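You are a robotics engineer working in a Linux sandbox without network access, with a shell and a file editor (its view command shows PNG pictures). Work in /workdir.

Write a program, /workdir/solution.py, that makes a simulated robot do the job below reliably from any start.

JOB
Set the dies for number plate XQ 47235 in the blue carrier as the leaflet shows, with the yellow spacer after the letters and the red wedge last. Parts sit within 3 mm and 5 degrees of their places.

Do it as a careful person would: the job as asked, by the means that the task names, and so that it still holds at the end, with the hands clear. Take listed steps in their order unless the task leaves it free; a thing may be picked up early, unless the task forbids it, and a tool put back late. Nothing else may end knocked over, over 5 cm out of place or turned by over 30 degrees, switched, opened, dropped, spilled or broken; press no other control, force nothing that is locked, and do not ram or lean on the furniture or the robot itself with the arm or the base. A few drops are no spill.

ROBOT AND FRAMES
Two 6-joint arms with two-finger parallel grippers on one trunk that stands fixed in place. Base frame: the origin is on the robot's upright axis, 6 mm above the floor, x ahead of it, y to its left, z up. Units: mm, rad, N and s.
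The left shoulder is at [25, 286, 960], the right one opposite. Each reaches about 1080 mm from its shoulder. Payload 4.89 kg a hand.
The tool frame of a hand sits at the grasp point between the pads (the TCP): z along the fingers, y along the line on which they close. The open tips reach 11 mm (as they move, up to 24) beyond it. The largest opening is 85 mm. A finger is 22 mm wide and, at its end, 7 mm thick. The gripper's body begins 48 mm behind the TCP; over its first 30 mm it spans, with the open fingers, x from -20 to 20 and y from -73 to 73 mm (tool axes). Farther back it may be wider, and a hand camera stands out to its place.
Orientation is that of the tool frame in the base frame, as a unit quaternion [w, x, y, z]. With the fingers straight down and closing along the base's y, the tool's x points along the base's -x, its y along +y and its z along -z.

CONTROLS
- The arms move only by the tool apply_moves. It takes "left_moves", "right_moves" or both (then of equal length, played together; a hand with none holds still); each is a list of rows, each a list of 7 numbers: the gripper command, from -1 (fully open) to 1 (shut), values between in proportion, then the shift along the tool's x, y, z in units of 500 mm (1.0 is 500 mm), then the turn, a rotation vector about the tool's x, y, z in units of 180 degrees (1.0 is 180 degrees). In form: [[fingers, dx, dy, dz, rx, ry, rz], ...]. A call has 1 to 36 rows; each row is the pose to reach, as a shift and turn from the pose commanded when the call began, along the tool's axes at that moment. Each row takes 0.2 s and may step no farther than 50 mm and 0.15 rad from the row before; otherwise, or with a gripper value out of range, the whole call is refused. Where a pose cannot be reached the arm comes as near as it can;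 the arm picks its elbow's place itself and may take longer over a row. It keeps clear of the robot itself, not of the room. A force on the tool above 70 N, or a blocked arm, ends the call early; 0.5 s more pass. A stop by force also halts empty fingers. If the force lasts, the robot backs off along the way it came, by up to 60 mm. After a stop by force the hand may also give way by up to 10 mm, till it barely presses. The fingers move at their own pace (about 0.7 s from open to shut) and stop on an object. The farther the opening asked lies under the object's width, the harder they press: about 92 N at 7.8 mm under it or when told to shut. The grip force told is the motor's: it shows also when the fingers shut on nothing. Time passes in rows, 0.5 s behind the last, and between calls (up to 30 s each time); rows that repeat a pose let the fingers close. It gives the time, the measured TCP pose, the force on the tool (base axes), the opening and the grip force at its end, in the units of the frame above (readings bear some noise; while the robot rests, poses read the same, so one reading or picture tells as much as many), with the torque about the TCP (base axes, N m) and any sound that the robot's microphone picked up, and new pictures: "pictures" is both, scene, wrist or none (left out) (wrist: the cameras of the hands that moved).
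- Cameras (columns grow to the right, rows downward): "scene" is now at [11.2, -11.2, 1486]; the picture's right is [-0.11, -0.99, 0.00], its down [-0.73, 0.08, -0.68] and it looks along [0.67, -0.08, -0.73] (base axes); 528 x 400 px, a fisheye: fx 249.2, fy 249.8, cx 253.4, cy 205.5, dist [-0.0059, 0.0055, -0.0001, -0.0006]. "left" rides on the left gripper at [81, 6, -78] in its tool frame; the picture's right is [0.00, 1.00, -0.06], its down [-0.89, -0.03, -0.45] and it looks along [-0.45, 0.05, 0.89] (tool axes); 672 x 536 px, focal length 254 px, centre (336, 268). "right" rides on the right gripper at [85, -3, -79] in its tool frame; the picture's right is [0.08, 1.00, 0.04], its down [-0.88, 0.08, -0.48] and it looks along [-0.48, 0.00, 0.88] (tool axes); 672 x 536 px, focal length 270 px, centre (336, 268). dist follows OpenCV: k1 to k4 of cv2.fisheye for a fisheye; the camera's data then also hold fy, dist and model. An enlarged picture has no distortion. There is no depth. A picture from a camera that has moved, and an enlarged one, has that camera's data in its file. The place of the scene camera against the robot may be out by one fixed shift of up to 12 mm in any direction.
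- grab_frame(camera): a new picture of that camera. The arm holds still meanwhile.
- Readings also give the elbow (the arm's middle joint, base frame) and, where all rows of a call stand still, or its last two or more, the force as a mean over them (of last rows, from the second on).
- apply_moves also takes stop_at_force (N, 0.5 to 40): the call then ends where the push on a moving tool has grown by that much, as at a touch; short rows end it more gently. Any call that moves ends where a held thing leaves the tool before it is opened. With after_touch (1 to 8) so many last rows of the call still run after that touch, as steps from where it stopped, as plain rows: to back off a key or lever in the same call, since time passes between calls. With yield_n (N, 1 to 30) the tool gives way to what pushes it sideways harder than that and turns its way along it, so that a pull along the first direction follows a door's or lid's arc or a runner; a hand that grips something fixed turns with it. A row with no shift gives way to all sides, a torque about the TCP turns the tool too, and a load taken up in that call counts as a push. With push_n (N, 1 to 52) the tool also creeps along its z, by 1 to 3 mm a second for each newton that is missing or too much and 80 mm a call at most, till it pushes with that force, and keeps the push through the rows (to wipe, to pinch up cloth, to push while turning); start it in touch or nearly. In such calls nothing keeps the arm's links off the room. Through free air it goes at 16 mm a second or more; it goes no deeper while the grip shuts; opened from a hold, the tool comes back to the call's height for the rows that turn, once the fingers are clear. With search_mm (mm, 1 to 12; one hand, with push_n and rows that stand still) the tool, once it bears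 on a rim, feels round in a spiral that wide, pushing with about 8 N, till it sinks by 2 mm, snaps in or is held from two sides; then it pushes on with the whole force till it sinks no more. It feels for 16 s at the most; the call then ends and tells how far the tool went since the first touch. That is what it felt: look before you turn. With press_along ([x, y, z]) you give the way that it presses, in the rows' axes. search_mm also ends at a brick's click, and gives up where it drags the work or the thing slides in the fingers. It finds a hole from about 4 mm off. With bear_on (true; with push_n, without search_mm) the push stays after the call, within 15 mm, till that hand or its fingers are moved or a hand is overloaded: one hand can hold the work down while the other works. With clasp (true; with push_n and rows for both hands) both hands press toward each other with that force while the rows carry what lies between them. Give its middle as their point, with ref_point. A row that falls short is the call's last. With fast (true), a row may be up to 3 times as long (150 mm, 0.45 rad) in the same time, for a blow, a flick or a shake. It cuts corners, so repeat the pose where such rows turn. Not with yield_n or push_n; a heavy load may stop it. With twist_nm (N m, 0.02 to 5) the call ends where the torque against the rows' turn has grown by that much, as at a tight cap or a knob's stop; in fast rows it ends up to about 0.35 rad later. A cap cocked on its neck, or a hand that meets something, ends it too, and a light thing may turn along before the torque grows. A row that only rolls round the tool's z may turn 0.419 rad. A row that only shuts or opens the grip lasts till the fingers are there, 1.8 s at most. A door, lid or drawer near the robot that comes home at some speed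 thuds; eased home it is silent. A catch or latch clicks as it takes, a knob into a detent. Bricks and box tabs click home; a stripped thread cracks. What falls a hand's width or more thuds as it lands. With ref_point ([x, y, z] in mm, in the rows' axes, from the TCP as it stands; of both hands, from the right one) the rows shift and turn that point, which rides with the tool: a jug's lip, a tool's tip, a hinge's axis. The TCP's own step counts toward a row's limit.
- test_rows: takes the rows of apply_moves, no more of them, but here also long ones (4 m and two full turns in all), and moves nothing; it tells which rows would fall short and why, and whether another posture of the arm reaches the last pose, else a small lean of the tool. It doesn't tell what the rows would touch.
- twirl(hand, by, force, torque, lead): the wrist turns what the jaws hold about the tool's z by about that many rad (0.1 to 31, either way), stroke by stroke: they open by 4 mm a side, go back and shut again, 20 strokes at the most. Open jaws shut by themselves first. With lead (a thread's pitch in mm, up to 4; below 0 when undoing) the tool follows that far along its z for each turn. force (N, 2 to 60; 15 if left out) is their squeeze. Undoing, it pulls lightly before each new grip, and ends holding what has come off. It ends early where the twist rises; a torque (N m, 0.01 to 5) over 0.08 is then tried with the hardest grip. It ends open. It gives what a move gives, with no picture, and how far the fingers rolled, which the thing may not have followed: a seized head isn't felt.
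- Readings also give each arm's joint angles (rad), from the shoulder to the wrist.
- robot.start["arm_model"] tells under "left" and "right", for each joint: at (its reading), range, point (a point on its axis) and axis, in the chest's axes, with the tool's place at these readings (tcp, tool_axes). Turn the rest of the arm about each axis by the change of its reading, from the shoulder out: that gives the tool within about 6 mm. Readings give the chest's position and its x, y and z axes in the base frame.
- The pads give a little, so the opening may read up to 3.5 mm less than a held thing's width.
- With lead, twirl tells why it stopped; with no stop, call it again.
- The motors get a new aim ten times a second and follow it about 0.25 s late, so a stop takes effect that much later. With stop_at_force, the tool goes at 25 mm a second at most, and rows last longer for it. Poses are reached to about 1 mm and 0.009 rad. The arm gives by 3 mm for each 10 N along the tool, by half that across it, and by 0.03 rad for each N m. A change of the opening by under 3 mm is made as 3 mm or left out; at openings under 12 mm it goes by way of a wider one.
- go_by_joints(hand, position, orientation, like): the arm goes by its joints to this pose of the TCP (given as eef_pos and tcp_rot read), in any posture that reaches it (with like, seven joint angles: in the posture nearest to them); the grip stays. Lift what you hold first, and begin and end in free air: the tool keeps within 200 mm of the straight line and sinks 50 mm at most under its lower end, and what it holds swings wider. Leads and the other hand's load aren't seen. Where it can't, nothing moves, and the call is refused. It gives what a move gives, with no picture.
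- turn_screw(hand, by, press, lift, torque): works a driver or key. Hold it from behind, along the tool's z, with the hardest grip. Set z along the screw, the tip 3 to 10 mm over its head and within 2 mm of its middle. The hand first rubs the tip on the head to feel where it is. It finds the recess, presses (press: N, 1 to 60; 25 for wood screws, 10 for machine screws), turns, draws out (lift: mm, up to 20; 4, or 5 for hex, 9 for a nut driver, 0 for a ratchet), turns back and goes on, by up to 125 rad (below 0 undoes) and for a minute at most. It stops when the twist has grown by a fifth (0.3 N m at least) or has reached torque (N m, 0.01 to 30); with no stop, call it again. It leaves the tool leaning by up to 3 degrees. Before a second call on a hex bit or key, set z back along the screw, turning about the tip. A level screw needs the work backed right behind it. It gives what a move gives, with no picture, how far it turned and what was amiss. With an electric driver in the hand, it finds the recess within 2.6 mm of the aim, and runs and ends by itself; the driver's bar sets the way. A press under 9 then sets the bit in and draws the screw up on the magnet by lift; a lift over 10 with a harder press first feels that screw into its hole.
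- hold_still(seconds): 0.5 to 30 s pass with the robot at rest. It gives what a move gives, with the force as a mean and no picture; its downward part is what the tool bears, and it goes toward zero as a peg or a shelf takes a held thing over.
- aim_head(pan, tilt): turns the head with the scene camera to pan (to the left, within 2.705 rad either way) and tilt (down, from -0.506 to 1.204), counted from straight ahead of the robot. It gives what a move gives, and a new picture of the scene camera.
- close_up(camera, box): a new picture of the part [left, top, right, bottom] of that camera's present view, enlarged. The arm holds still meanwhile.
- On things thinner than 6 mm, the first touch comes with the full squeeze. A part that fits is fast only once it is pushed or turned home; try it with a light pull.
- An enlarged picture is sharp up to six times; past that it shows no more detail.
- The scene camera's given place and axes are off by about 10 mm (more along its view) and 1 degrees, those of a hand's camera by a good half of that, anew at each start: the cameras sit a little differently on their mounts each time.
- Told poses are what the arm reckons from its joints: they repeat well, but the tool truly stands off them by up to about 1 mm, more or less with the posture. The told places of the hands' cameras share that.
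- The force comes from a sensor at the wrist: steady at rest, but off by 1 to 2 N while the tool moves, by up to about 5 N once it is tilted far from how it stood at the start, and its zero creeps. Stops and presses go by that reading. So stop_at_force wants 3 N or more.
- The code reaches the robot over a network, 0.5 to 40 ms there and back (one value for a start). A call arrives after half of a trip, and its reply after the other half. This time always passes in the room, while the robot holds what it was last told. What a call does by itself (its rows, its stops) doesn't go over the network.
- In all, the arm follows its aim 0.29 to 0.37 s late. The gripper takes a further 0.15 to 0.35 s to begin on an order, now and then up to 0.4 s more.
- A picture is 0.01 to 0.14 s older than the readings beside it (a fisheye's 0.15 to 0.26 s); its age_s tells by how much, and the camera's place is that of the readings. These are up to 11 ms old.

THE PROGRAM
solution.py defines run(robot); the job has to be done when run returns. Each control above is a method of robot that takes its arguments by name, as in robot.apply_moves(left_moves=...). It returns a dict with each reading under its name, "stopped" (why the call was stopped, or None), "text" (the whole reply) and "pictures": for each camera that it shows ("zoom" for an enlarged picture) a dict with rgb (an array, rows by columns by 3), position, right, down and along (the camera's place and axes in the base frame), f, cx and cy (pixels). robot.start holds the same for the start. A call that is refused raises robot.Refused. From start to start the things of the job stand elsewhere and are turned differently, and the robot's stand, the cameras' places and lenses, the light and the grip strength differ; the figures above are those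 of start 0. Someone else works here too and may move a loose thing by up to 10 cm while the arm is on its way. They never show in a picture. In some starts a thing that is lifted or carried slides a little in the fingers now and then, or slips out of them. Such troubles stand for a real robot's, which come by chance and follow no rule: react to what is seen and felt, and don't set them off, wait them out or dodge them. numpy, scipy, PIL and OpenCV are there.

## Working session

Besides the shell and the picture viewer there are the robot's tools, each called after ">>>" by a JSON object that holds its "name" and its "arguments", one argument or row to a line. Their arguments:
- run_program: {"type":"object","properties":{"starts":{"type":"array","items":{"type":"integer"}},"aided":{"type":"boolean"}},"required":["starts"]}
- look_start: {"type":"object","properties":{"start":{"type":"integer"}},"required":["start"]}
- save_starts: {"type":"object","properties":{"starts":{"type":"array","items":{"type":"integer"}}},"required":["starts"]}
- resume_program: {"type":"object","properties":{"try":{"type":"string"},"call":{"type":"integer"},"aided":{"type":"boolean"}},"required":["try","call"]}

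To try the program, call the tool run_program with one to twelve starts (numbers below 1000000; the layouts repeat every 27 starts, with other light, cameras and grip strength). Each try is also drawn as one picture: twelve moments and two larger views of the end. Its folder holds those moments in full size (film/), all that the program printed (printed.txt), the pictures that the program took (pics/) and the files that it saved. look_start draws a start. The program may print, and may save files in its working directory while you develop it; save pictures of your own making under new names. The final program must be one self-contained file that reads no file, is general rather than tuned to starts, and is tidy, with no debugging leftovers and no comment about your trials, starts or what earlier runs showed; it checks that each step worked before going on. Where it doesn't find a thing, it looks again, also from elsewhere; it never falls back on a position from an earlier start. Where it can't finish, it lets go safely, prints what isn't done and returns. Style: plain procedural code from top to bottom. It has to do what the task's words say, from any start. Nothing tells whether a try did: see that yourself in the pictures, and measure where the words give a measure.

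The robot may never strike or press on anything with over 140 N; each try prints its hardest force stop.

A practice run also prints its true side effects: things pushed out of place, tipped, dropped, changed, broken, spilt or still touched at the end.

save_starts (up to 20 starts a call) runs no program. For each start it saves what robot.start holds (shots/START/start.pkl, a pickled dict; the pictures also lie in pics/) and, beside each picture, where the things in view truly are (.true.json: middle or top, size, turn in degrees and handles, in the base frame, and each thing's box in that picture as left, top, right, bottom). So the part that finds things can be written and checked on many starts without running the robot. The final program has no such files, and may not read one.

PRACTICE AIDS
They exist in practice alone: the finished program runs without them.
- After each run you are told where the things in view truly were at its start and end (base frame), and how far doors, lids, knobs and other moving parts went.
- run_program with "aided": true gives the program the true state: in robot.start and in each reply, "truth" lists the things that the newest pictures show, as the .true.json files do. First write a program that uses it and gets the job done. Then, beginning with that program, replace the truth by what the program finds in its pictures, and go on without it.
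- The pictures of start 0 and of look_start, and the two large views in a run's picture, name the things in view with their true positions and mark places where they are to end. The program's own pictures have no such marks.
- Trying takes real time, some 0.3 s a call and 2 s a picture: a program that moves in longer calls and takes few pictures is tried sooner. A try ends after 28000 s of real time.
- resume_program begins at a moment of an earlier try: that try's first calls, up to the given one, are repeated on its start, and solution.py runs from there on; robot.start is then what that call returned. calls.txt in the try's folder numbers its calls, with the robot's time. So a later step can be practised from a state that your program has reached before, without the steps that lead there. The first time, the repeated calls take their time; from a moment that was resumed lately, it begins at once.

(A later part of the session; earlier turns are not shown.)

>>> {"name": "run_program", "arguments": {
  "starts": [1,7],
  "aided": true
}}

```text
start 1: the program ran to its end; ended at 511 s after 264 calls; force stops 0; side effects: none; picture: runs/014_start1/film.png
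truly, at the start (base frame, mm): letter x die middle [794.0, -22.0, 747.0], turned -2.0 degrees; letter q die middle [901.0, 136.0, 747.0], turned -56.0 degrees; seal spacer middle [1005.0, 30.0, 745.0], turned 163.0 degrees; figure four die middle [755.0, -475.0, 747.0], turned 30.0 degrees; figure seven die middle [972.0, -414.0, 747.0], turned -112.0 degrees; figure two die middle [876.0, -505.0, 747.0], turned 75.0 degrees; figure three die middle [948.0, -272.0, 747.0], turned 11.0 degrees; figure five die middle [1029.0, 120.0, 747.0], turned 10.0 degrees; locking wedge middle [914.0, -607.0, 749.0], turned -91.0 degrees; letter k die middle [854.0, 68.0, 747.0], turned -96.0 degrees; figure one die middle [937.0, 59.0, 747.0], turned -96.0 degrees; die carrier middle [875.0, -153.0, 746.0], turned -96.0 degrees; die pan middle [905.0, -156.0, 738.0], turned -96.0 degrees
truly, at the end (base frame, mm): letter x die middle [889.0, -29.0, 760.0], turned -96.0 degrees; letter q die middle [886.0, -60.0, 760.0], turned -96.0 degrees; seal spacer middle [882.0, -90.0, 759.0], turned -96.0 degrees; figure four die middle [879.0, -121.0, 760.0], turned -96.0 degrees; figure seven die middle [876.0, -152.0, 760.0], turned -96.0 degrees; figure two die middle [873.0, -183.0, 760.0], turned -96.0 degrees; figure three die middle [870.0, -214.0, 760.0], turned -96.0 degrees; figure five die middle [866.0, -245.0, 760.0], turned -96.0 degrees; locking wedge middle [862.0, -278.0, 767.0], turned -96.0 degrees
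264 All nine parts sit in their slots.
264 real 436 s

start 7: the program ran to its end; ended at 457 s after 246 calls; force stops 0; side effects: none; picture: runs/014_start7/film.png
truly, at the start (base frame, mm): letter x die middle [664.0, 373.0, 758.0], turned -80.0 degrees; letter q die middle [755.0, 438.0, 758.0], turned 125.0 degrees; seal spacer middle [713.0, -220.0, 757.0], turned -46.0 degrees; figure four die middle [892.0, 274.0, 758.0], turned 4.0 degrees; figure seven die middle [897.0, 67.0, 758.0], turned 69.0 degrees; figure two die middle [712.0, -375.0, 753.0], turned 91.0 degrees; figure three die middle [812.0, 398.0, 758.0], turned 4.0 degrees; figure five die middle [871.0, -52.0, 758.0], turned -163.0 degrees; locking wedge middle [967.0, -381.0, 760.0], turned -32.0 degrees; letter k die middle [702.0, 315.0, 758.0], turned -85.0 degrees; figure one die middle [786.0, 322.0, 758.0], turned -85.0 degrees; die carrier middle [765.0, 100.0, 758.0], turned -85.0 degrees; die pan middle [795.0, 102.0, 749.0], turned -85.0 degrees
truly, at the end (base frame, mm): letter x die middle [754.0, 231.0, 772.0], turned -85.0 degrees; letter q die middle [757.0, 199.0, 772.0], turned -85.0 degrees; seal spacer middle [760.0, 166.0, 770.0], turned -85.0 degrees; figure four die middle [762.0, 134.0, 772.0], turned -85.0 degrees; figure seven die middle [766.0, 101.0, 772.0], turned -85.0 degrees; figure two die middle [769.0, 69.0, 772.0], turned -85.0 degrees; figure three die middle [771.0, 36.0, 772.0], turned -85.0 degrees; figure five die middle [774.0, 3.0, 772.0], turned -85.0 degrees; locking wedge middle [777.0, -30.0, 780.0], turned 95.0 degrees; letter k die middle [702.0, 315.0, 758.0], turned -85.0 degrees; figure one die middle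 [786.0, 322.0, 758.0], turned -85.0 degrees
112 Trying again: the left hand did not get through: stopped in row 2 (left hand): the held thing left the tool; the commanded pose is now the measured one.
213 Trying again: the right hand did not get through: stopped in row 4 (right hand): the held thing left the tool; the commanded pose is now the measured one.
225 Trying again: the right hand did not get through: stopped in row 10 (right hand): the held thing left the tool; the commanded pose is now the measured one.
246 All nine parts sit in their slots.
246 real 402 s
```

View /workdir/runs/014_start1/film.png

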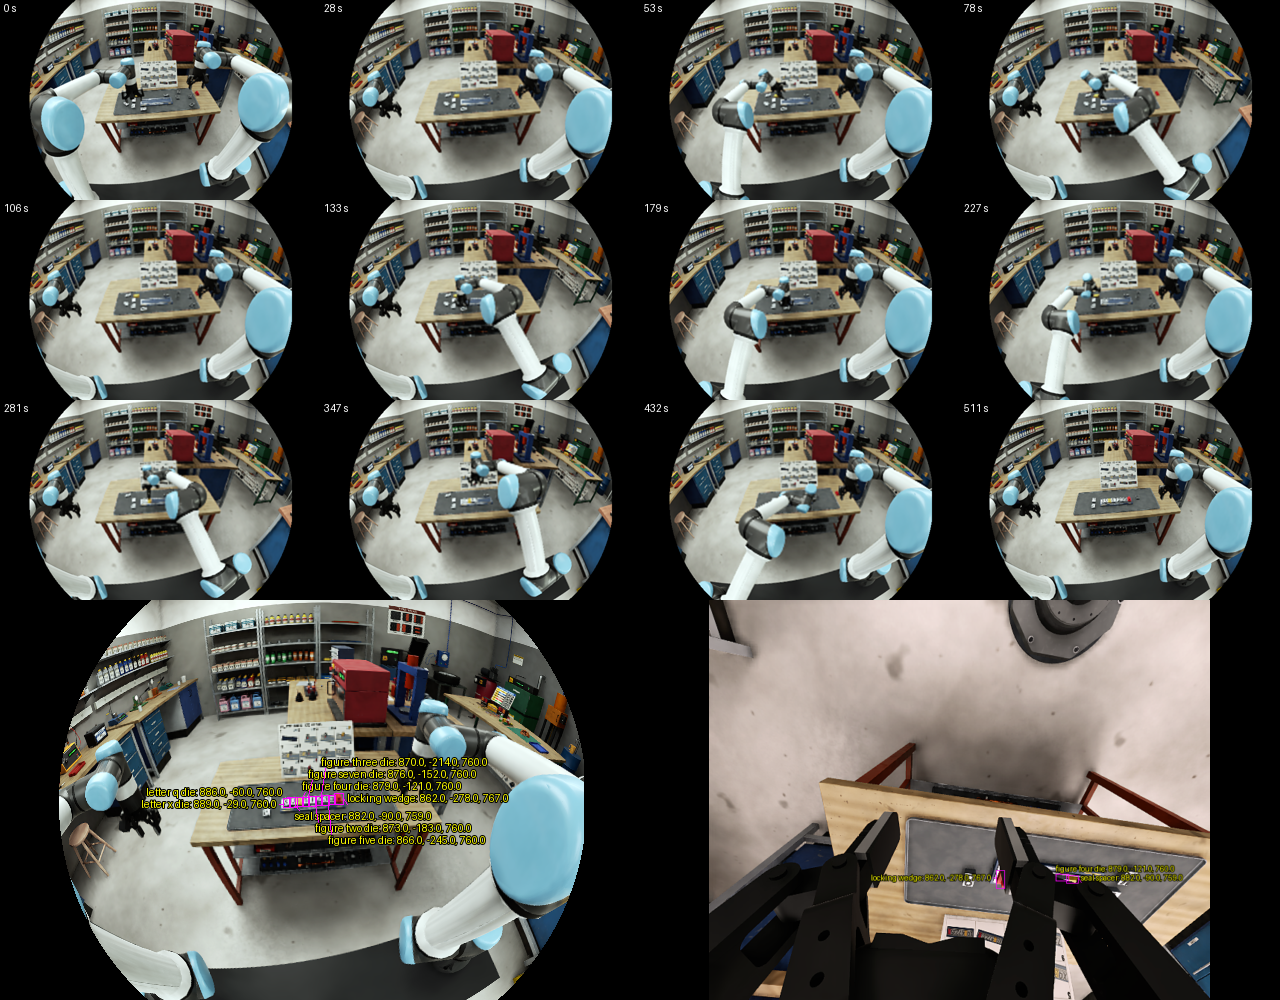

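```bash
cd /workdir && cut -c1-230 runs/014_start1/log.txt | grep -v "seated" | head -150
```

```text
  1    TRUTH letter x die [794.0, -22.0, 747.0] -2.0 0 [736.0, 757.0]
  1    TRUTH letter q die [901.0, 136.0, 747.0] -56.0 0 [736.0, 757.0]
  1    TRUTH seal spacer [1005.0, 30.0, 745.0] 163.0 0 [736.0, 754.0]
  1    TRUTH figure four die [755.0, -475.0, 747.0] 30.0 0 [736.0, 757.0]
  1    TRUTH figure seven die [972.0, -414.0, 747.0] -112.0 0 [736.0, 757.0]
  1    TRUTH figure two die [876.0, -505.0, 747.0] 75.0 0 [736.0, 757.0]
  1    TRUTH figure three die [948.0, -272.0, 747.0] 11.0 0 [736.0, 757.0]
  1    TRUTH figure five die [1029.0, 120.0, 747.0] 10.0 0 [736.0, 757.0]
  1    TRUTH locking wedge [914.0, -607.0, 749.0] -91.0 0 [732.0, 766.0]
  1    TRUTH letter k die [854.0, 68.0, 747.0] -96.0 0 [736.0, 757.0]
  1    TRUTH figure one die [937.0, 59.0, 747.0] -96.0 0 [736.0, 757.0]
  1    TRUTH die carrier [875.0, -153.0, 746.0] -96.0 0 [736.0, 756.0]
  1    TRUTH die pan [905.0, -156.0, 738.0] -96.0 0 [732.0, 744.0]
  3 see_carrier  view#3 <800.0 0.0 760.0 y-90.0 s0.0> -> <867.4 -155.1 768.9 y-96.2 s0.3> 
  4     TRUTH figure eight die [892.0, -374.0, 747.0] -96.0 0 [736.0, 757.0]
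  5  see_carrier  view#5 <867.4 -155.1 768.9 y-96.2 s0.0> -> <866.6 -151.9 767.7 y-96.1 s0.4> 
  6     TRUTH die leaflet [1209.0, -243.0, 864.0] -95.0 0 [732.0, 997.0]
  7  see_carrier  view#7 <867.4 -155.1 768.9 y-96.2 s0.0> -> <875.1 -151.3 771.0 y-96.3 s0.1> 
  9  see_carrier  view#9 <867.4 -155.1 768.9 y-96.2 s0.0> -> <866.7 -152.3 767.3 y-96.2 s0.1> 
 11  see_carrier  view#11 <867.4 -155.1 768.9 y-96.2 s0.0> -> <864.2 -154.4 765.2 y-96.0 s0.4> 
 13  see_carrier  view#13 <867.4 -155.1 768.9 y-96.2 s0.0> -> <864.8 -149.0 766.2 y-96.1 s0.4> 
 16  see_carrier  view#16 <867.4 -155.1 768.9 y-96.2 s0.0> -> <866.1 -149.7 768.8 y-96.1 s0.4> 
 19  see_carrier  view#19 <867.4 -155.1 768.9 y-96.2 s0.0> -> <867.6 -162.5 750.1 y-95.4 s0.0> 
 21  see_carrier  view#21 <867.4 -155.1 768.9 y-96.2 s0.0> -> <884.3 -163.7 757.8 y-95.5 s0.1> 
 23  see_carrier  view#23 <867.4 -155.1 768.9 y-96.2 s0.0> -> <868.2 -162.9 751.4 y-95.5 s0.1> 
 25  see_carrier  view#25 <867.4 -155.1 768.9 y-96.2 s0.0> -> None 
 25 true_cameras  -> False <867.4 -155.1 768.9 y-96.2 s0.0> size 1.0000 [0. 0. 0.] [0.0, 0.0, 0.0] [0. 0. 0.] [0.0, 0.0, 0.0] found/support 1.00/1.00 0.41/0.00 0.12/0.02 0.44/0.01 0.08/0.06 0.00/0.00 0.37/0.00 0.16/0.11 0.01/0.00 
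 28 see_carrier  view#28 <867.4 -155.1 768.9 y-96.2 s0.0> -> <865.8 -152.4 767.7 y-95.9 s0.8> 
 30  see_carrier  view#30 <865.8 -152.4 767.7 y-95.9 s0.0> -> <866.5 -152.0 767.3 y-96.1 s0.4> 
 32  see_carrier  view#32 <865.8 -152.4 767.7 y-95.9 s0.0> -> <875.2 -151.2 771.0 y-96.3 s0.3> 
 34  see_carrier  view#34 <865.8 -152.4 767.7 y-95.9 s0.0> -> <866.8 -152.1 767.3 y-96.3 s0.1> 
 36  see_carrier  view#36 <865.8 -152.4 767.7 y-95.9 s0.0> -> <864.0 -154.6 764.9 y-96.0 s0.4> 
 38  see_carrier  view#38 <865.8 -152.4 767.7 y-95.9 s0.0> -> <864.6 -149.1 766.0 y-96.1 s0.3> 
 41  see_carrier  view#41 <865.8 -152.4 767.7 y-95.9 s0.0> -> <866.4 -149.7 769.0 y-96.1 s0.4> 
 44  see_carrier  view#44 <865.8 -152.4 767.7 y-95.9 s0.0> -> <867.4 -162.6 750.3 y-95.5 s0.0> 
 46  see_carrier  view#46 <865.8 -152.4 767.7 y-95.9 s0.0> -> <884.9 -163.2 757.2 y-95.5 s0.1> 
 48  see_carrier  view#48 <865.8 -152.4 767.7 y-95.9 s0.0> -> <868.7 -162.6 750.5 y-95.4 s0.1> 
 50  see_carrier  view#50 <865.8 -152.4 767.7 y-95.9 s0.0> -> <871.0 -163.3 747.4 y-95.3 s0.1> 
 52  see_carrier  view#52 <865.8 -152.4 767.7 y-95.9 s0.0> -> <866.6 -162.7 750.8 y-95.5 s0.0> 
 54  see_carrier  view#54 <865.8 -152.4 767.7 y-95.9 s0.0> -> <865.7 -144.2 756.8 y-95.5 s0.4> 
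 54 true_cameras  -> True <875.4 -153.7 756.2 y-96.0 s0.0> size 0.9985 [ 0.2 -2.3 15. ] [-0.17, 0.03, -0.28] [ 9.9  8.7 -0.5] [-0.1, -0.22, 0.44] found/support 1.00/0.99 1.00/0.94 1.00/1.00 1.00/1.00 1.00/1.00 1.00/1.00 1.00/1.00 
 56 find_parts view#56 <868.1 -560.1 754.4 y-96.0 s0.0> (150 185) -> 2<875.5 -504.5 754.1 y74.9 s0.0> 4<755.0 -475.3 755.1 y29.5 s0.0> wedge<914.0 -607.6 749.4 y89.1 s0.0> 
 58 find_parts view#58 <896.2 -291.6 754.4 y-96.0 s0.0> (150 185) -> 8<891.6 -374.0 754.7 y-96.0 s0.0> 3<947.9 -272.0 753.4 y10.5 s0.0> 7<971.6 -414.3 753.5 y-111.7 s0.0> 
 60 find_parts view#60 <924.3 -23.0 754.4 y-96.0 s0.0> (150 185) -> K<854.3 68.0 752.9 y-96.0 s0.0> spacer<1004.7 29.4 755.0 y-17.4 s0.0> X<794.1 -22.0 757.8 y178.8 s9.5> 1<937.5 59.1 753.2 y-96.0 s0.0> 5<1031.5 121.2 751.3 y10.2 
 63 find_parts view#63 <952.3 245.5 754.4 y-96.0 s0.0> (150 185) -> Q<900.8 135.7 754.3 y-56.1 s0.0> 5<1030.4 118.7 752.9 y10.3 s0.0> 
 63 measure_pan -> None <905.3 -156.8 736.3 y-96.0 s0.0> [814. 338.]
 63 plan  X -> ({right w53 m6.5 tilt-8.0 tcp[ 3.1  0.  12.8]} None) 
 63 examine  X {right w53 m6.5 tilt-8.0 tcp[ 3.1  0.  12.8]}
 67  best_fit -> (<793.5 -21.6 755.2 y-179.8 s7.5> 0.98) X view#67 moved [ 1.  -0.7 -2.4]
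 67  best_fit -> (<793.4 -22.3 754.2 y-1.7 s0.6> 0.99) X view#67 moved [-0.1 -0.6 -1.1]
 67  best_fit -> (<793.5 -22.3 754.3 y-1.7 s0.0> 0.99) X view#67 moved [ 0.  -0.   0.1]
 67  fit -> (<793.5 -21.6 755.2 y-179.8 s7.5> 0.86) X view#67 moved [-0.  0.  0.]
 67  fit -> (<793.5 -22.3 754.3 y-1.7 s0.0> 0.99) X view#67 moved [-0.  0.  0.]
 67 = -> False 
 67 plan  X -> ({right w53 m6.5 tilt-8.0 tcp[ 3.1  0.  12.8]} None) 
 67 examine  X {right w53 m6.5 tilt-8.0 tcp[ 3.1  0.  12.8]}
 70  best_fit -> (<794.7 -22.2 754.2 y-1.7 s0.3> 0.96) X view#70 moved [ 1.3  0.2 -0.2]
 70  best_fit -> (<794.7 -22.2 754.1 y-1.7 s0.0> 0.96) X view#70 moved [ 0.   0.  -0.1]
 70  best_fit -> (<794.8 -21.8 753.6 y177.4 s2.6> 0.92) X view#70 moved [-0.1 -0.3 -0.5]
 70  best_fit -> (<794.6 -22.1 754.2 y178.2 s0.0> 0.91) X view#70 moved [0.2 0.2 0.6]
 70  fit -> (<794.7 -22.2 754.1 y-1.7 s0.0> 0.98) X view#70 moved [0. 0. 0.]
 70  fit -> (<794.6 -22.1 754.2 y178.2 s0.0> 0.77) X view#70 moved [-0. -0.  0.]
 70 = -> True 
 70 pick  X {right w53 m6.5 tilt-8.0 tcp[ 3.1  0.  12.8]}
 72  feel  right <797.8 -22.2 766.9 y178.3 s172.0> -> 0.23 at <797.7 -22.2 767.1 y178.2 s172.0> F[0.1, -0.4, -0.5] w66.0/0 
 73  set_fingers  right 42.72 -> None at <797.7 -22.2 767.2 y178.2 s172.0> F[-0.1, -0.2, -0.1] w52.4/51 
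 74     TRUTH letter x die [794.0, -22.0, 759.0] -2.0 0 [748.0, 769.0]
 75     TRUTH letter x die [794.0, -22.0, 791.0] -2.0 0 [781.0, 802.0]
 75 insert  X {right w53 m6.5 tilt-8.0 tcp[ 3.1  0.  12.8]}
 76     TRUTH letter x die [885.0, -60.0, 792.0] -96.0 0 [781.0, 802.0]
 77   best_fit -> (<885.3 -60.8 799.5 y-95.9 s0.7> 0.96) X view#77 moved [-0.2 -0.1 -0.1]
 77  measure_held  X {right w53 m6.5 tilt-7.5 tcp[ 3.2  0.1 12.9]} -> (view#77 <885.3 -60.8 799.5 y-95.9 s0.7>) {right w53 m6.5 tilt-7.5 tcp[ 3.2  0.1 12.9]}
 77  fit -> (<875.4 -153.7 756.2 y-96.0 s0.0> 0.99) carrier view#77 moved [ 0.  -0.1  0. ]
 78     TRUTH letter x die [888.0, -31.0, 792.0] -96.0 0 [781.0, 802.0]
 79      TRUTH letter x die [888.0, -31.0, 761.0] -96.0 0 [751.0, 772.0]
 79  feel  right <887.9 -34.3 781.8 y84.0 s172.5> -> 0.21 at <887.9 -34.5 781.7 y84.1 s172.3> F[0.0, -1.1, -1.1] w52.4/51 
 80      TRUTH letter x die [889.0, -29.0, 761.0] -96.0 1 [751.0, 772.0]
 80  feel  right <888.2 -30.8 781.8 y84.0 s172.5> -> 1.26 at <888.2 -32.1 781.7 y84.0 s172.6> F[-2.8, -5.2, -0.2] w52.4/51 
 81  feel  right <888.2 -30.8 775.8 y84.0 s172.5> -> 5.00 at <888.4 -32.3 780.6 y84.0 s172.4> F[-1.3, -3.1, 0.3] w52.4/51 stopped in row 6 (right hand): the force on the tool changed by as much as was asked; the 
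 82  set_fingers  right 60.72 -> None at <888.5 -31.5 780.7 y84.0 s172.4> F[0.0, -1.2, -0.2] w61.6/0 
 83 inspect  right (X)
 85  fit -> (<875.7 -153.5 756.2 y-96.0 s0.0> 1.00) carrier view#85 moved [-0.2  0.2  0. ]
 85 plan  Q -> ({left w53 m6.5 tilt-0.0 tcp[0.  0.  6.5]} <802.3 -54.5 754.4 y-6.0 s0.0>) 
 85 examine  Q {left w53 m6.5 tilt-0.0 tcp[0.  0.  6.5]}
 87    play short <900.8 135.7 805.8 y123.9 s180.0> at <899.6 134.0 805.6 y123.8 s179.7> F[0.6, 0.7, 0.7] w66.4/0  None
 88  best_fit -> (<901.2 135.2 753.9 y-55.9 s0.4> 0.97) Q view#88 moved [ 0.6  0.1 -0.4]
 88  best_fit -> (<901.2 135.2 753.8 y-56.1 s0.0> 0.97) Q view#88 moved [ 0.1  0.  -0.1]
 88 = -> True 
 88 pick  Q {left w53 m6.5 tilt-0.0 tcp[0.  0.  6.5]}
 90  feel  left <901.2 135.2 760.4 y123.9 s180.0> -> 0.97 at <900.8 134.4 760.0 y123.8 s179.6> F[0.3, 0.1, 0.7] w66.4/0 
 91  set_fingers  left 42.72 -> None at <900.8 134.4 760.3 y123.8 s179.8> F[-0.3, 0.2, 1.4] w52.4/50 
 92     TRUTH letter q die [900.0, 136.0, 759.0] -56.0 0 [749.0, 770.0]
 93     TRUTH letter q die [900.0, 137.0, 792.0] -56.0 0 [782.0, 803.0]
 93 set_down  Q {left w53 m6.5 tilt-0.0 tcp[0.  0.  6.5]} <802.3 -54.5 754.4 y-6.0 s0.0>
 94     TRUTH letter q die [801.0, -55.0, 791.0] -6.0 0 [781.0, 802.0]
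 95      TRUTH letter q die [801.0, -55.0, 747.0] -6.0 0 [736.0, 757.0]
 95  feel  left <802.3 -54.5 755.9 y174.0 s180.0> -> 4.53 at <802.3 -55.1 760.4 y173.8 s179.9> F[0.5, 0.9, 1.4] w52.4/50 stopped in row 20 (left hand): the force on the tool changed by as much as was asked; the 
 96  set_fingers  left 60.72 -> None at <802.3 -55.2 760.4 y173.8 s179.9> F[0.2, 0.5, 1.4] w61.6/0 
 97 plan  Q -> ({right w53 m6.5 tilt-0.0 tcp[ 0.   0.  11.5]} None) 
 97 examine  Q {right w53 m6.5 tilt-0.0 tcp[ 0.   0.  11.5]}
 99    play short <510.2 419.8 1050.1 y180.0 s180.0> at <508.5 418.9 1049.3 y-179.8 s179.7> F[-0.1, 0.3, 0.6] w61.6/0  None
101  best_fit -> (<801.7 -55.0 754.0 y-6.2 s0.3> 0.97) Q view#101 moved [-0.6 -0.5 -0.4]
101  best_fit -> (<801.7 -55.0 754.1 y-6.3 s0.0> 0.97) Q view#101 moved [-0.   0.   0.1]
101 = -> True 
101 pick  Q {right w53 m6.5 tilt-0.0 tcp[ 0.   0.  11.5]}
103  feel  right <801.7 -55.0 765.5 y173.7 s180.0> -> 0.52 at <802.0 -54.9 765.9 y173.8 s179.7> F[0.3, -1.1, 0.0] w65.6/0 
104  set_fingers  right 42.72 -> None at <802.0 -54.8 766.0 y173.8 s179.7> F[0.2, -0.5, 0.5] w52.4/55 
105     TRUTH letter q die [801.0, -55.0, 758.0] -6.0 0 [748.0, 769.0]
106     TRUTH letter q die [801.0, -55.0, 792.0] -6.0 0 [781.0, 802.0]
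106 insert  Q {right w53 m6.5 tilt-0.0 tcp[ 0.   0.  11.5]}
107     TRUTH letter q die [882.0, -91.0, 791.0] -96.0 0 [781.0, 802.0]
108   best_fit -> (<882.4 -91.6 798.8 y-95.8 s0.1> 0.93) Q view#108 moved [ 0.   0.1 -0.5]
108  measure_held  Q {right w53 m6.5 tilt0.1 tcp[-0.  -0.1 11.9]} -> (view#108 <882.4 -91.6 798.8 y-95.8 s0.1>) {right w53 m6.5 tilt0.1 tcp[-0.  -0.1 11.9]}
108  fit -> (<875.4 -154.0 756.2 y-96.0 s0.0> 1.00) carrier view#108 moved [ 0.6 -0.2  0. ]
109     TRUTH letter q die [884.0, -62.0, 792.0] -96.0 0 [781.0, 802.0]
110      TRUTH letter q die [885.0, -62.0, 762.0] -96.0 0 [751.0, 772.0]
110  feel  right <884.9 -62.6 780.9 y84.0 s179.9> -> 0.44 at <885.1 -62.9 781.1 y83.8 s179.8> F[-1.2, -1.4, -0.7] w52.4/54 
111      TRUTH letter q die [885.0, -60.0, 762.0] -96.0 0 [752.0, 773.0]
111  feel  right <885.2 -59.1 780.9 y84.0 s179.9> -> 1.54 at <885.4 -60.6 781.3 y83.8 s179.6> F[-3.2, -4.4, -0.1] w52.4/54 
112      TRUTH letter q die [886.0, -60.0, 760.0] -96.0 0 [750.0, 771.0]
112  feel  right <885.2 -59.1 774.9 y84.0 s179.9> -> 4.72 at <885.4 -60.4 779.4 y84.1 s179.7> F[-2.1, -3.6, 0.5] w52.4/54 stopped in row 6 (right hand): the force on the tool changed by as much as was asked; the 
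113  set_fingers  right 60.72 -> None at <885.6 -59.4 779.3 y84.1 s179.7> F[-0.2, -0.8, 0.5] w61.6/0 
114 inspect  right (X Q)
116  fit -> (<875.8 -153.3 756.2 y-96.0 s0.0> 1.00) carrier view#116 moved [-0.2  0.2  0. ]
116 plan  spacer -> ({left w53 m6.5 tilt30.0 tcp[-10.5   0.    9.1]} <800.2 -74.4 754.4 y-6.0 s0.0>) 
116 examine  spacer {left w53 m6.5 tilt30.0 tcp[-10.5   0.    9.1]}
117    play short <510.2 -420.2 1050.1 y180.0 s180.0> at <509.2 -418.6 1048.3 y179.8 s179.6> F[0.3, -0.1, -0.7] w61.6/0  None
119 = -> True 
119 pick  spacer {left w53 m6.5 tilt30.0 tcp[-10.5   0.    9.1]}
121  feel  left <994.7 32.5 764.2 y162.6 s150.0> -> 0.80 at <995.0 32.5 764.9 y163.1 s149.9> F[0.7, 1.5, 0.9] w65.6/0 
122  set_fingers  left 42.72 -> None at <995.0 32.5 765.1 y162.8 s149.9> F[0.8, 2.2, 1.9] w52.4/54 
123     TRUTH seal spacer [1005.0, 30.0, 757.0] 163.0 0 [748.0, 766.0]
124     TRUTH seal spacer [1005.0, 30.0, 789.0] 162.0 0 [780.0, 798.0]
124 set_down  spacer {left w53 m6.5 tilt30.0 tcp[-10.5   0.    9.1]} <800.2 -74.4 754.4 y-6.0 s0.0>
125     TRUTH seal spacer [801.0, -74.0, 789.0] 174.0 0 [780.0, 798.0]
126      TRUTH seal spacer [801.0, -74.0, 746.0] 174.0 0 [736.0, 755.0]
126  feel  left <789.8 -73.3 758.5 y174.0 s150.0> -> 6.61 at <789.8 -73.1 765.1 y174.0 s149.9> F[0.5, 1.4, 2.1] w52.4/54 stopped in row 20 (left hand): the force on the tool changed by as much as was asked; the 
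127  set_fingers  left 60.72 -> None at <789.8 -73.1 765.1 y174.0 s149.9> F[0.3, 1.3, 1.7] w61.6/0 
128 plan  spacer -> ({right w53 m6.5 tilt-0.0 tcp[ 0.   0.  11.5]} None) 
128 examine  spacer {right w53 m6.5 tilt-0.0 tcp[ 0.   0.  11.5]}
131    play short <800.2 -74.4 810.8 y174.0 s180.0> at <798.1 -73.9 809.0 y174.0 s179.7> F[-0.7, -0.3, -0.4] w65.6/0  None
133  best_fit -> (<801.0 -73.6 754.0 y-6.2 s0.2> 1.00) spacer view#133 moved [ 0.7  0.9 -0.4]
133  best_fit -> (<801.1 -73.6 754.0 y-6.2 s0.0> 1.00) spacer view#133 moved [ 0.  -0.  -0.1]
133 = -> True 
133 pick  spacer {right w53 m6.5 tilt-0.0 tcp[ 0.   0.  11.5]}
135  feel  right <801.1 -73.6 765.4 y173.8 s180.0> -> 0.59 at <801.5 -73.9 765.7 y174.0 s179.8> F[-0.6, -0.9, 0.2] w65.6/0 
136  set_fingers  right 42.72 -> None at <801.4 -73.9 765.7 y174.0 s179.6> F[0.1, -0.8, -0.1] w52.8/54 
137     TRUTH seal spacer [800.0, -74.0, 758.0] 174.0 0 [749.0, 767.0]
138     TRUTH seal spacer [800.0, -74.0, 791.0] 174.0 0 [782.0, 800.0]
138 insert  spacer {right w53 m6.5 tilt-0.0 tcp[ 0.   0.  11.5]}
```

```bash
cd /workdir && cut -c1-250 runs/014_start7/log.txt | grep -v "seated" | awk '($1>=106 && $1<=128) || ($1>=205)' | grep -v "best_fit"
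```

```text
106  feel  left <892.9 275.0 775.5 y-175.9 s180.0> -> 0.80 at <893.0 275.0 776.3 y-175.9 s179.7> F[-0.5, -1.2, -0.1] w68.5/0 
107  set_fingers  left 45.32 -> None at <893.0 275.1 776.4 y-175.9 s179.7> F[-0.5, -0.4, 0.9] w55.2/48 
108     TRUTH figure four die [892.0, 275.0, 770.0] 4.0 0 [759.0, 781.0]
109     TRUTH figure four die [892.0, 275.0, 805.0] 4.0 0 [794.0, 815.0]
109 insert  4 {left w55 m6.5 tilt-0.0 tcp[ 0.   0.  10.4]}
110     TRUTH figure four die [765.0, 102.0, 804.0] -85.0 1 [793.0, 815.0]
111  measure_held  4 {left w55 m6.5 tilt-0.1 tcp[ 0.6 -0.1 10.5]} -> (view#111 <765.1 101.7 811.9 y-85.3 s0.2>) {left w55 m6.5 tilt-0.1 tcp[ 0.6 -0.1 10.5]}
111  fit -> (<765.7 100.2 768.2 y-85.1 s0.0> 1.00) carrier view#111 moved [ 0.  -0.1  0. ]
112     TRUTH figure four die [763.0, 129.0, 772.0] -85.0 0 [761.0, 783.0]
112    play short <763.0 130.3 822.7 y95.1 s179.9> at <762.5 131.0 822.4 y94.9 s179.8> F[-0.2, -0.9, 0.2] w45.1/0 stopped in row 2 (left hand): the held thing left the tool; the commanded pose is now the  stopped in row 2 (left hand): the held thing 
112 PRINT Trying again: the left hand did not get through: stopped in row 2 (left hand): the held thing left the tool; the commanded pose is now the measured one.
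112 recover  4
113  set_fingers  left 63.32 -> None at <762.5 130.9 822.4 y94.9 s179.8> F[-0.2, -0.9, 0.2] w63.2/0 
114 search_part  4 ([795.8 167.8 841.2] [892.9 275.  765.1])
116  find_parts view#116 <795.8 167.8 766.3 y-85.2 s0.0> (130 130) -> spacer<760.5 166.9 779.8 y-85.1 s0.0> Q<757.1 199.7 778.1 y-85.1 s0.0> 7<897.1 67.7 766.3 y69.5 s0.0> X<754.6 232.4 777.5 y-85.1 s0.0> 4<763.5 130.0 779.6 y-85.5 s0.0> 
116 plan  4 -> ({left w55 m6.5 tilt-0.0 tcp[ 0.   0.  10.4]} None) 
116 examine  4 {left w55 m6.5 tilt-0.0 tcp[ 0.   0.  10.4]}
118 = -> True 
118 pick  4 {left w55 m6.5 tilt-0.0 tcp[ 0.   0.  10.4]}
120  feel  left <762.5 130.4 789.7 y-85.3 s180.0> -> 0.44 at <762.8 130.1 789.6 y-85.2 s179.8> F[0.1, -0.4, -0.6] w68.5/0 
121  set_fingers  left 45.32 -> None at <762.9 130.1 789.5 y-85.2 s179.7> F[-0.2, -0.8, -0.5] w55.2/47 
122     TRUTH figure four die [762.0, 129.0, 784.0] -85.0 0 [773.0, 795.0]
123     TRUTH figure four die [763.0, 129.0, 805.0] -85.0 0 [794.0, 816.0]
123 insert  4 {left w55 m6.5 tilt-0.0 tcp[ 0.   0.  10.4]}
124     TRUTH figure four die [760.0, 164.0, 805.0] -85.0 0 [794.0, 816.0]
125  measure_held  4 {left w55 m6.5 tilt-2.4 tcp[-0.2  0.7 10. ]} -> (view#125 <759.1 165.4 812.5 y-85.2 s2.4>) {left w55 m6.5 tilt-2.4 tcp[-0.2  0.7 10. ]}
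125  fit -> (<764.9 100.2 768.2 y-85.1 s0.0> 0.99) carrier view#125 moved [ 0.  -0.8  0. ]
126     TRUTH figure four die [763.0, 129.0, 804.0] -85.0 3 [793.0, 816.0]
127      TRUTH figure four die [763.0, 129.0, 774.0] -85.0 3 [762.0, 786.0]
127  feel  left <763.0 131.1 791.6 y-85.1 s177.6> -> 0.47 at <762.6 130.9 791.7 y-85.2 s177.4> F[-0.1, 0.3, -0.7] w55.2/48 
128      TRUTH figure four die [762.0, 133.0, 774.0] -85.0 3 [762.0, 786.0]
128  feel  left <762.7 134.6 791.6 y-85.1 s177.6> -> 0.58 at <762.3 135.0 791.3 y-85.1 s177.4> F[-0.3, -0.9, -0.2] w55.2/48 
206  fit -> (<765.8 100.5 768.2 y-85.2 s0.0> 1.00) carrier view#206 moved [ 0.3 -0.   0. ]
206 plan  wedge -> ({right w55 m6.5 tilt-0.0 tcp[ 0.   0.  10.4]} None) 
206 examine  wedge {right w55 m6.5 tilt-0.0 tcp[ 0.   0.  10.4]}
208 = -> True 
208 pick  wedge {right w55 m6.5 tilt-0.0 tcp[ 0.   0.  10.4]}
210  feel  right <966.8 -381.2 770.1 y148.3 s180.0> -> 0.52 at <967.0 -381.7 770.2 y148.4 s179.9> F[-0.1, -0.6, 1.1] w68.5/0 
211  set_fingers  right 45.32 -> None at <967.0 -381.7 770.5 y148.4 s179.9> F[-0.4, -0.3, 1.4] w55.2/48 
212     TRUTH locking wedge [966.0, -382.0, 772.0] -32.0 0 [754.0, 790.0]
213     TRUTH locking wedge [971.0, -381.0, 760.0] -35.0 0 [742.0, 778.0]
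213    play short <966.8 -381.2 822.6 y148.3 s180.0> at <967.2 -380.7 822.3 y148.4 s179.9> F[0.0, -0.1, 0.5] w45.1/0 stopped in row 4 (right hand): the held thing left the tool; the commanded pose is now the stopped in row 4 (right hand): the held th
213 PRINT Trying again: the right hand did not get through: stopped in row 4 (right hand): the held thing left the tool; the commanded pose is now the measured one.
213 recover  wedge
214  set_fingers  right 63.32 -> None at <967.3 -380.7 822.3 y148.4 s179.9> F[-0.1, -0.4, 0.3] w63.2/0 
215 search_part  wedge ([ 966.8 -381.2  759.7])
217  find_parts view#217 <966.8 -381.2 766.3 y-85.2 s0.0> (130 130) -> wedge<970.2 -381.0 761.3 y144.9 s0.0> 
217 plan  wedge -> ({right w55 m6.5 tilt8.0 tcp[ 3.  -0.  11.7]} None) 
217 examine  wedge {right w55 m6.5 tilt8.0 tcp[ 3.  -0.  11.7]}
219 = -> True 
219 pick  wedge {right w55 m6.5 tilt8.0 tcp[ 3.  -0.  11.7]}
221  feel  right <968.7 -379.3 771.7 y145.0 s172.0> -> 0.63 at <969.3 -379.4 772.0 y145.0 s172.0> F[-0.5, -0.5, 0.7] w68.5/0 
222  set_fingers  right 45.32 -> None at <969.1 -379.2 772.1 y145.0 s172.3> F[-0.5, -0.5, 1.2] w55.2/48 
223     TRUTH locking wedge [971.0, -381.0, 772.0] -35.0 0 [754.0, 790.0]
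224     TRUTH locking wedge [971.0, -381.0, 812.0] -35.0 0 [794.0, 829.0]
224 insert  wedge {right w55 m6.5 tilt8.0 tcp[ 3.  -0.  11.7]}
225     TRUTH locking wedge [900.0, -241.0, 765.0] 12.0 0 [747.0, 783.0]
225    play short <774.4 -1.5 823.9 y-85.2 s172.0> at <860.5 -167.1 824.1 y-142.3 s172.0> F[0.3, -1.2, 0.6] w45.1/0 stopped in row 10 (right hand): the held thing left the tool; the commanded pose is now th stopped in row 10 (right hand): the held th
225 PRINT Trying again: the right hand did not get through: stopped in row 10 (right hand): the held thing left the tool; the commanded pose is now the measured one.
225 recover  wedge
226  set_fingers  right 63.32 -> None at <860.4 -166.9 824.2 y-142.3 s172.0> F[0.3, -0.7, 0.5] w63.2/0 
227 search_part  wedge ([ 883.3 -211.3  846.5] [ 956.6 -352.8  774.4])
229  find_parts view#229 <883.3 -211.3 766.3 y-85.2 s0.0> (130 130) -> 8<823.9 -115.7 766.0 y-85.2 s0.0> wedge<900.4 -240.9 765.9 y12.1 s0.0> 
229 plan  wedge -> ({right w55 m6.5 tilt-0.0 tcp[ 0.   0.  10.4]} None) 
229 examine  wedge {right w55 m6.5 tilt-0.0 tcp[ 0.   0.  10.4]}
231 = -> True 
231 pick  wedge {right w55 m6.5 tilt-0.0 tcp[ 0.   0.  10.4]}
233  feel  right <900.5 -240.7 775.4 y-168.0 s180.0> -> 0.65 at <900.1 -241.1 775.1 y-168.1 s179.9> F[0.0, -0.4, 0.6] w68.5/0 
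234  set_fingers  right 45.32 -> None at <900.1 -241.0 775.5 y-168.1 s179.8> F[-0.2, -0.6, 1.7] w55.2/48 
235     TRUTH locking wedge [900.0, -241.0, 777.0] 12.0 0 [759.0, 794.0]
236     TRUTH locking wedge [900.0, -241.0, 812.0] 12.0 0 [794.0, 830.0]
236 insert  wedge {right w55 m6.5 tilt-0.0 tcp[ 0.   0.  10.4]}
237     TRUTH locking wedge [774.0, 2.0, 811.0] 95.0 0 [794.0, 829.0]
238  measure_held  wedge {right w55 m6.5 tilt1.1 tcp[-0.7 -0.3 11.1]} -> (view#238 <774.3 2.4 811.0 y94.9 s1.2>) {right w55 m6.5 tilt1.1 tcp[-0.7 -0.3 11.1]}
238  fit -> (<765.4 100.5 768.2 y-85.0 s0.0> 1.00) carrier view#238 moved [-0.  -0.4  0. ]
239     TRUTH locking wedge [777.0, -31.0, 813.0] 95.0 1 [794.0, 831.0]
240      TRUTH locking wedge [777.0, -30.0, 782.0] 95.0 1 [764.0, 800.0]
240  feel  right <777.2 -30.8 792.6 y-85.2 s178.9> -> 0.27 at <777.1 -31.0 792.6 y-85.2 s179.1> F[0.1, -0.4, 0.1] w55.2/47 
241      TRUTH locking wedge [777.0, -30.0, 780.0] 95.0 1 [761.0, 798.0]
241  feel  right <777.2 -30.8 786.6 y-85.2 s178.9> -> 3.67 at <777.2 -31.1 790.3 y-85.2 s179.1> F[-1.5, -1.4, 8.6] w55.2/48 
242     play short <777.2 -30.8 786.6 y-85.2 s178.9> at <777.2 -31.2 790.3 y-85.2 s179.1> F[0.0, -0.7, 1.3] w63.2/0  None
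242  set_fingers  right 63.32 -> None at <777.2 -31.2 790.3 y-85.2 s179.1> F[0.0, -0.7, 1.3] w63.2/0 
243 inspect  right (X Q spacer 4 7 2 3 5 wedge)
245  fit -> (<765.7 99.9 768.2 y-85.2 s0.0> 1.00) carrier view#245 moved [ 0.7 -0.1  0. ]
246 PRINT All nine parts sit in their slots.
246 PRINT real 402 s
```

```bash
cd /workdir && cat dev/ed.py dev/build.py; awk '$1>=136 && $1<=146' runs/011_start1/log.txt | cut -c1-200; sed -n '138,146p' runs/011_start1/calls.txt | cut -c1-150; tail -30 runs/013_start2/log.txt | cut -c1-220; tail -3 runs/013_start2/calls.txt | cut -c1-150; cat runs/013_start2/printed.txt
```

```text
def sub(f,a,b):
    f='/workdir/dev/'+f+'.py'; s=open(f).read(); assert s.count(a)==1,(f,a,s.count(a)); open(f,'w').write(s.replace(a,b))
def put(f,name,text):
    """replace the function name by text"""
    import re
    f='/workdir/dev/'+f+'.py'; s=open(f).read(); i=s.index('\ndef '+name+'(')+1
    m=re.search(r'\n\n\n(?=def |# ---|\Z)',s[i:]); j=i+m.start()+1 if m else len(s)
    open(f,'w').write(s[:i]+text.strip('\n')+'\n'+s[j:] if text else s[:i]+s[j+2:])
import sys
src=''.join(open(f'/workdir/dev/p{k}.py').read() for k in sys.argv[1]).replace('@@SIGNS@@',open('/workdir/dev/signs.txt').read())
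for extra in sys.argv[3:]: src+='\n\n'+open(extra).read()
open(sys.argv[2],'w').write(src)
136  feel  right <797.9 -73.3 765.8 y166.0 s0.0> -> 0.78 at <798.3 -73.8 766.3 y165.9 s0.1> F[0.1, -0.8, -0.1] w65.6/0 
137  set_fingers  right 42.68 -> None at <798.2 -73.8 766.5 y165.9 s0.1> F[0.3, -0.3, 0.5] w52.4/54 
138     TRUTH seal spacer [798.0, -74.0, 757.0] 166.0 0 [748.0, 766.0]
139     TRUTH seal spacer [797.0, -74.0, 790.0] 166.0 0 [781.0, 798.0]
139 insert  spacer {right w53 m6.5 tilt-0.0 tcp[ 0.   0.  11.3]}
140     TRUTH seal spacer [805.0, -72.0, 752.0] -6.0 90 [736.0, 768.0]
140    play short <885.1 -59.6 810.5 y-95.9 s0.0> at <847.1 -66.2 810.5 y-139.0 s0.1> F[-0.5, -0.7, -0.3] w42.4/0 stopped in row 8 (right hand): the held thing left the tool; the commanded pose is now
140 PRINT Trying again: the right hand did not get through: stopped in row 8 (right hand): the held thing left the tool; the commanded pose is now the measured one.
140 recover  spacer
141  set_fingers  right 60.68 -> None at <847.1 -66.3 810.5 y-139.0 s0.1> F[-0.5, -0.7, -0.2] w60.4/0 
142  search_part  spacer [847.1 -66.2 799.2]
144   find_parts view#144 <847.1 -66.2 754.3 y-95.9 s0.0> (130 130) -> X<889.7 -28.4 763.8 y-96.0 s0.0> Q<885.9 -59.7 765.7 y-95.7 s0.0> 
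146   find_parts view#146 <847.1 -66.2 754.3 y-95.9 s0.0> (130 130) -> Q<886.0 -59.6 765.5 y-95.8 s0.0> X<889.9 -27.8 763.0 y-96.0 s0.0> 
138 265.5 s apply_moves
139 267.0 s apply_moves
140 269.1 s apply_moves
141 271.4 s apply_moves
142 272.5 s apply_moves
143 274.8 s apply_moves
144 274.8 s close_up
145 278.8 s apply_moves
146 278.8 s close_up
205    TRUTH figure five die [761.0, 102.0, 883.0] -140.0 75 [865.0, 901.0]
206     TRUTH figure five die [761.0, 101.0, 822.0] -140.0 75 [805.0, 840.0]
206 feel  left <747.0 90.4 828.6 y40.0 s60.0> -> 0.78 at <747.7 90.3 828.4 y39.8 s59.9> F[-0.2, 2.5, -2.5] w52.8/78 
207     TRUTH figure five die [737.0, 103.0, 755.0] -4.0 90 [740.0, 771.0]
207 set_fingers  left 70 -> None at <746.6 90.2 828.4 y39.8 s59.9> F[-0.1, 2.2, -1.4] w70.3/0 
212 find_parts view#212 <721.7 129.0 756.8 y-91.4 s0.0> (130 130) -> X<816.7 43.6 768.3 y-91.4 s0.0> Q<815.8 12.4 768.3 y-91.2 s0.0> K<776.2 130.5 756.3 y-91.4 s0.0> 1<854.9 128.5 756.2 y-91.4 s0.0> 
214 find_parts view#214 <721.7 129.0 756.8 y-91.4 s0.0> (130 130) -> K<777.0 130.7 756.1 y-91.5 s0.0> X<818.2 43.6 768.2 y-91.4 s0.0> Q<817.8 12.0 767.9 y-91.2 s0.0> 1<855.1 128.6 756.3 y-91.6 s0.0> 
216 find_parts view#216 <721.7 129.0 756.8 y-91.4 s0.0> (130 130) -> X<816.9 45.1 768.7 y-91.4 s0.0> K<776.6 131.7 755.8 y-91.5 s0.0> 1<855.5 129.8 755.6 y-91.4 s0.0> 
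218 find_parts view#218 <721.7 129.0 756.8 y-91.4 s0.0> (130 130) -> 1<855.2 127.8 756.8 y-91.4 s0.0> K<776.6 129.7 756.7 y-91.4 s0.0> X<817.0 42.1 769.0 y-91.4 s0.0> Q<816.5 10.2 768.5 y-91.2 s0.0> 
218 PRINT 6 5 [737.0, 103.0, 755.0] -4.0 90 None
218 PRINT K IndexError('list index out of range')
218 examine  8 {right w53 m6.5 tilt15.0 tcp[-2.5  0.  10.6]}
221  best_fit -> (<844.1 -294.7 756.7 y-91.4 s0.1> 0.92) 8 view#221 moved [ 1.3  0.5 -0.9]
221  best_fit -> (<844.1 -294.6 756.8 y-91.4 s0.0> 0.92) 8 view#221 moved [-0.  0.  0.]
221 = -> True 
221 pick  8 {right w53 m6.5 tilt15.0 tcp[-2.5  0.  10.6]}
223  feel  right <844.2 -292.2 767.4 y88.6 s15.0> -> 0.54 at <843.9 -292.0 767.8 y88.4 s15.1> F[-0.6, -0.9, 1.0] w66.5/0 
224  set_fingers  right 42.76 -> None at <843.8 -292.0 768.0 y88.8 s15.2> F[-0.9, -0.7, 1.0] w52.8/72 
225     TRUTH figure eight die [845.0, -294.0, 761.0] -91.0 0 [751.0, 772.0]
226     TRUTH figure eight die [844.0, -295.0, 795.0] -92.0 1 [784.0, 805.0]
227    TRUTH figure eight die [844.0, -294.0, 891.0] -92.0 1 [880.0, 901.0]
228    TRUTH figure eight die [749.0, -308.0, 902.0] -177.0 74 [884.0, 920.0]
229    TRUTH figure eight die [747.0, -311.0, 903.0] -173.0 75 [885.0, 921.0]
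229   play short <727.0 -309.2 908.6 y-0.0 s62.0> at <730.1 -311.7 908.8 y5.1 s60.0> F[0.2, -0.8, 0.6] w52.8/72  None
230   play short <727.0 -309.2 908.6 y-0.0 s62.0> at <730.0 -311.6 908.4 y5.2 s60.0> F[-0.2, -0.9, 1.2] w52.8/71  None
231   play short <727.0 -309.2 908.6 y-0.0 s62.0> at <729.0 -311.6 908.3 y5.2 s60.4> F[0.0, -1.1, 0.7] w52.8/72  None
232   play short <727.0 -309.2 908.6 y-0.0 s62.0> at <729.1 -312.6 909.1 y5.5 s60.4> F[0.1, -0.9, 1.2] w52.8/72  None
233   play short <727.0 -309.2 908.6 y-0.0 s62.0> at <728.1 -312.6 908.9 y5.6 s60.8> F[-0.5, -0.6, 1.0] w52.8/72  None
233 PRINT 8 Trouble('the right hand does not reach [ 727. -309.  909.]')
233 PRINT real 481 s
231 469.3 s apply_moves
232 470.2 s apply_moves
233 471.1 s apply_moves
100 0 4 [746.0, -143.0, 756.0] 175.0 33 <742.6 -143.7 761.1 y174.6 s32.4>
114 wedge Trouble('the right hand does not reach [724. -39. 849.]')
140 2 7 [793.0, -73.0, 773.0] -1.0 89 None
164 3 2 [729.0, 17.0, 750.0] 22.0 180 None
169 3 Trouble('the fingers met something on the way down to 3')
194 5 spacer [736.0, -230.0, 748.0] 11.0 180 None
218 6 5 [737.0, 103.0, 755.0] -4.0 90 None
218 K IndexError('list index out of range')
233 8 Trouble('the right hand does not reach [ 727. -309.  909.]')
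233 real 481 s
```

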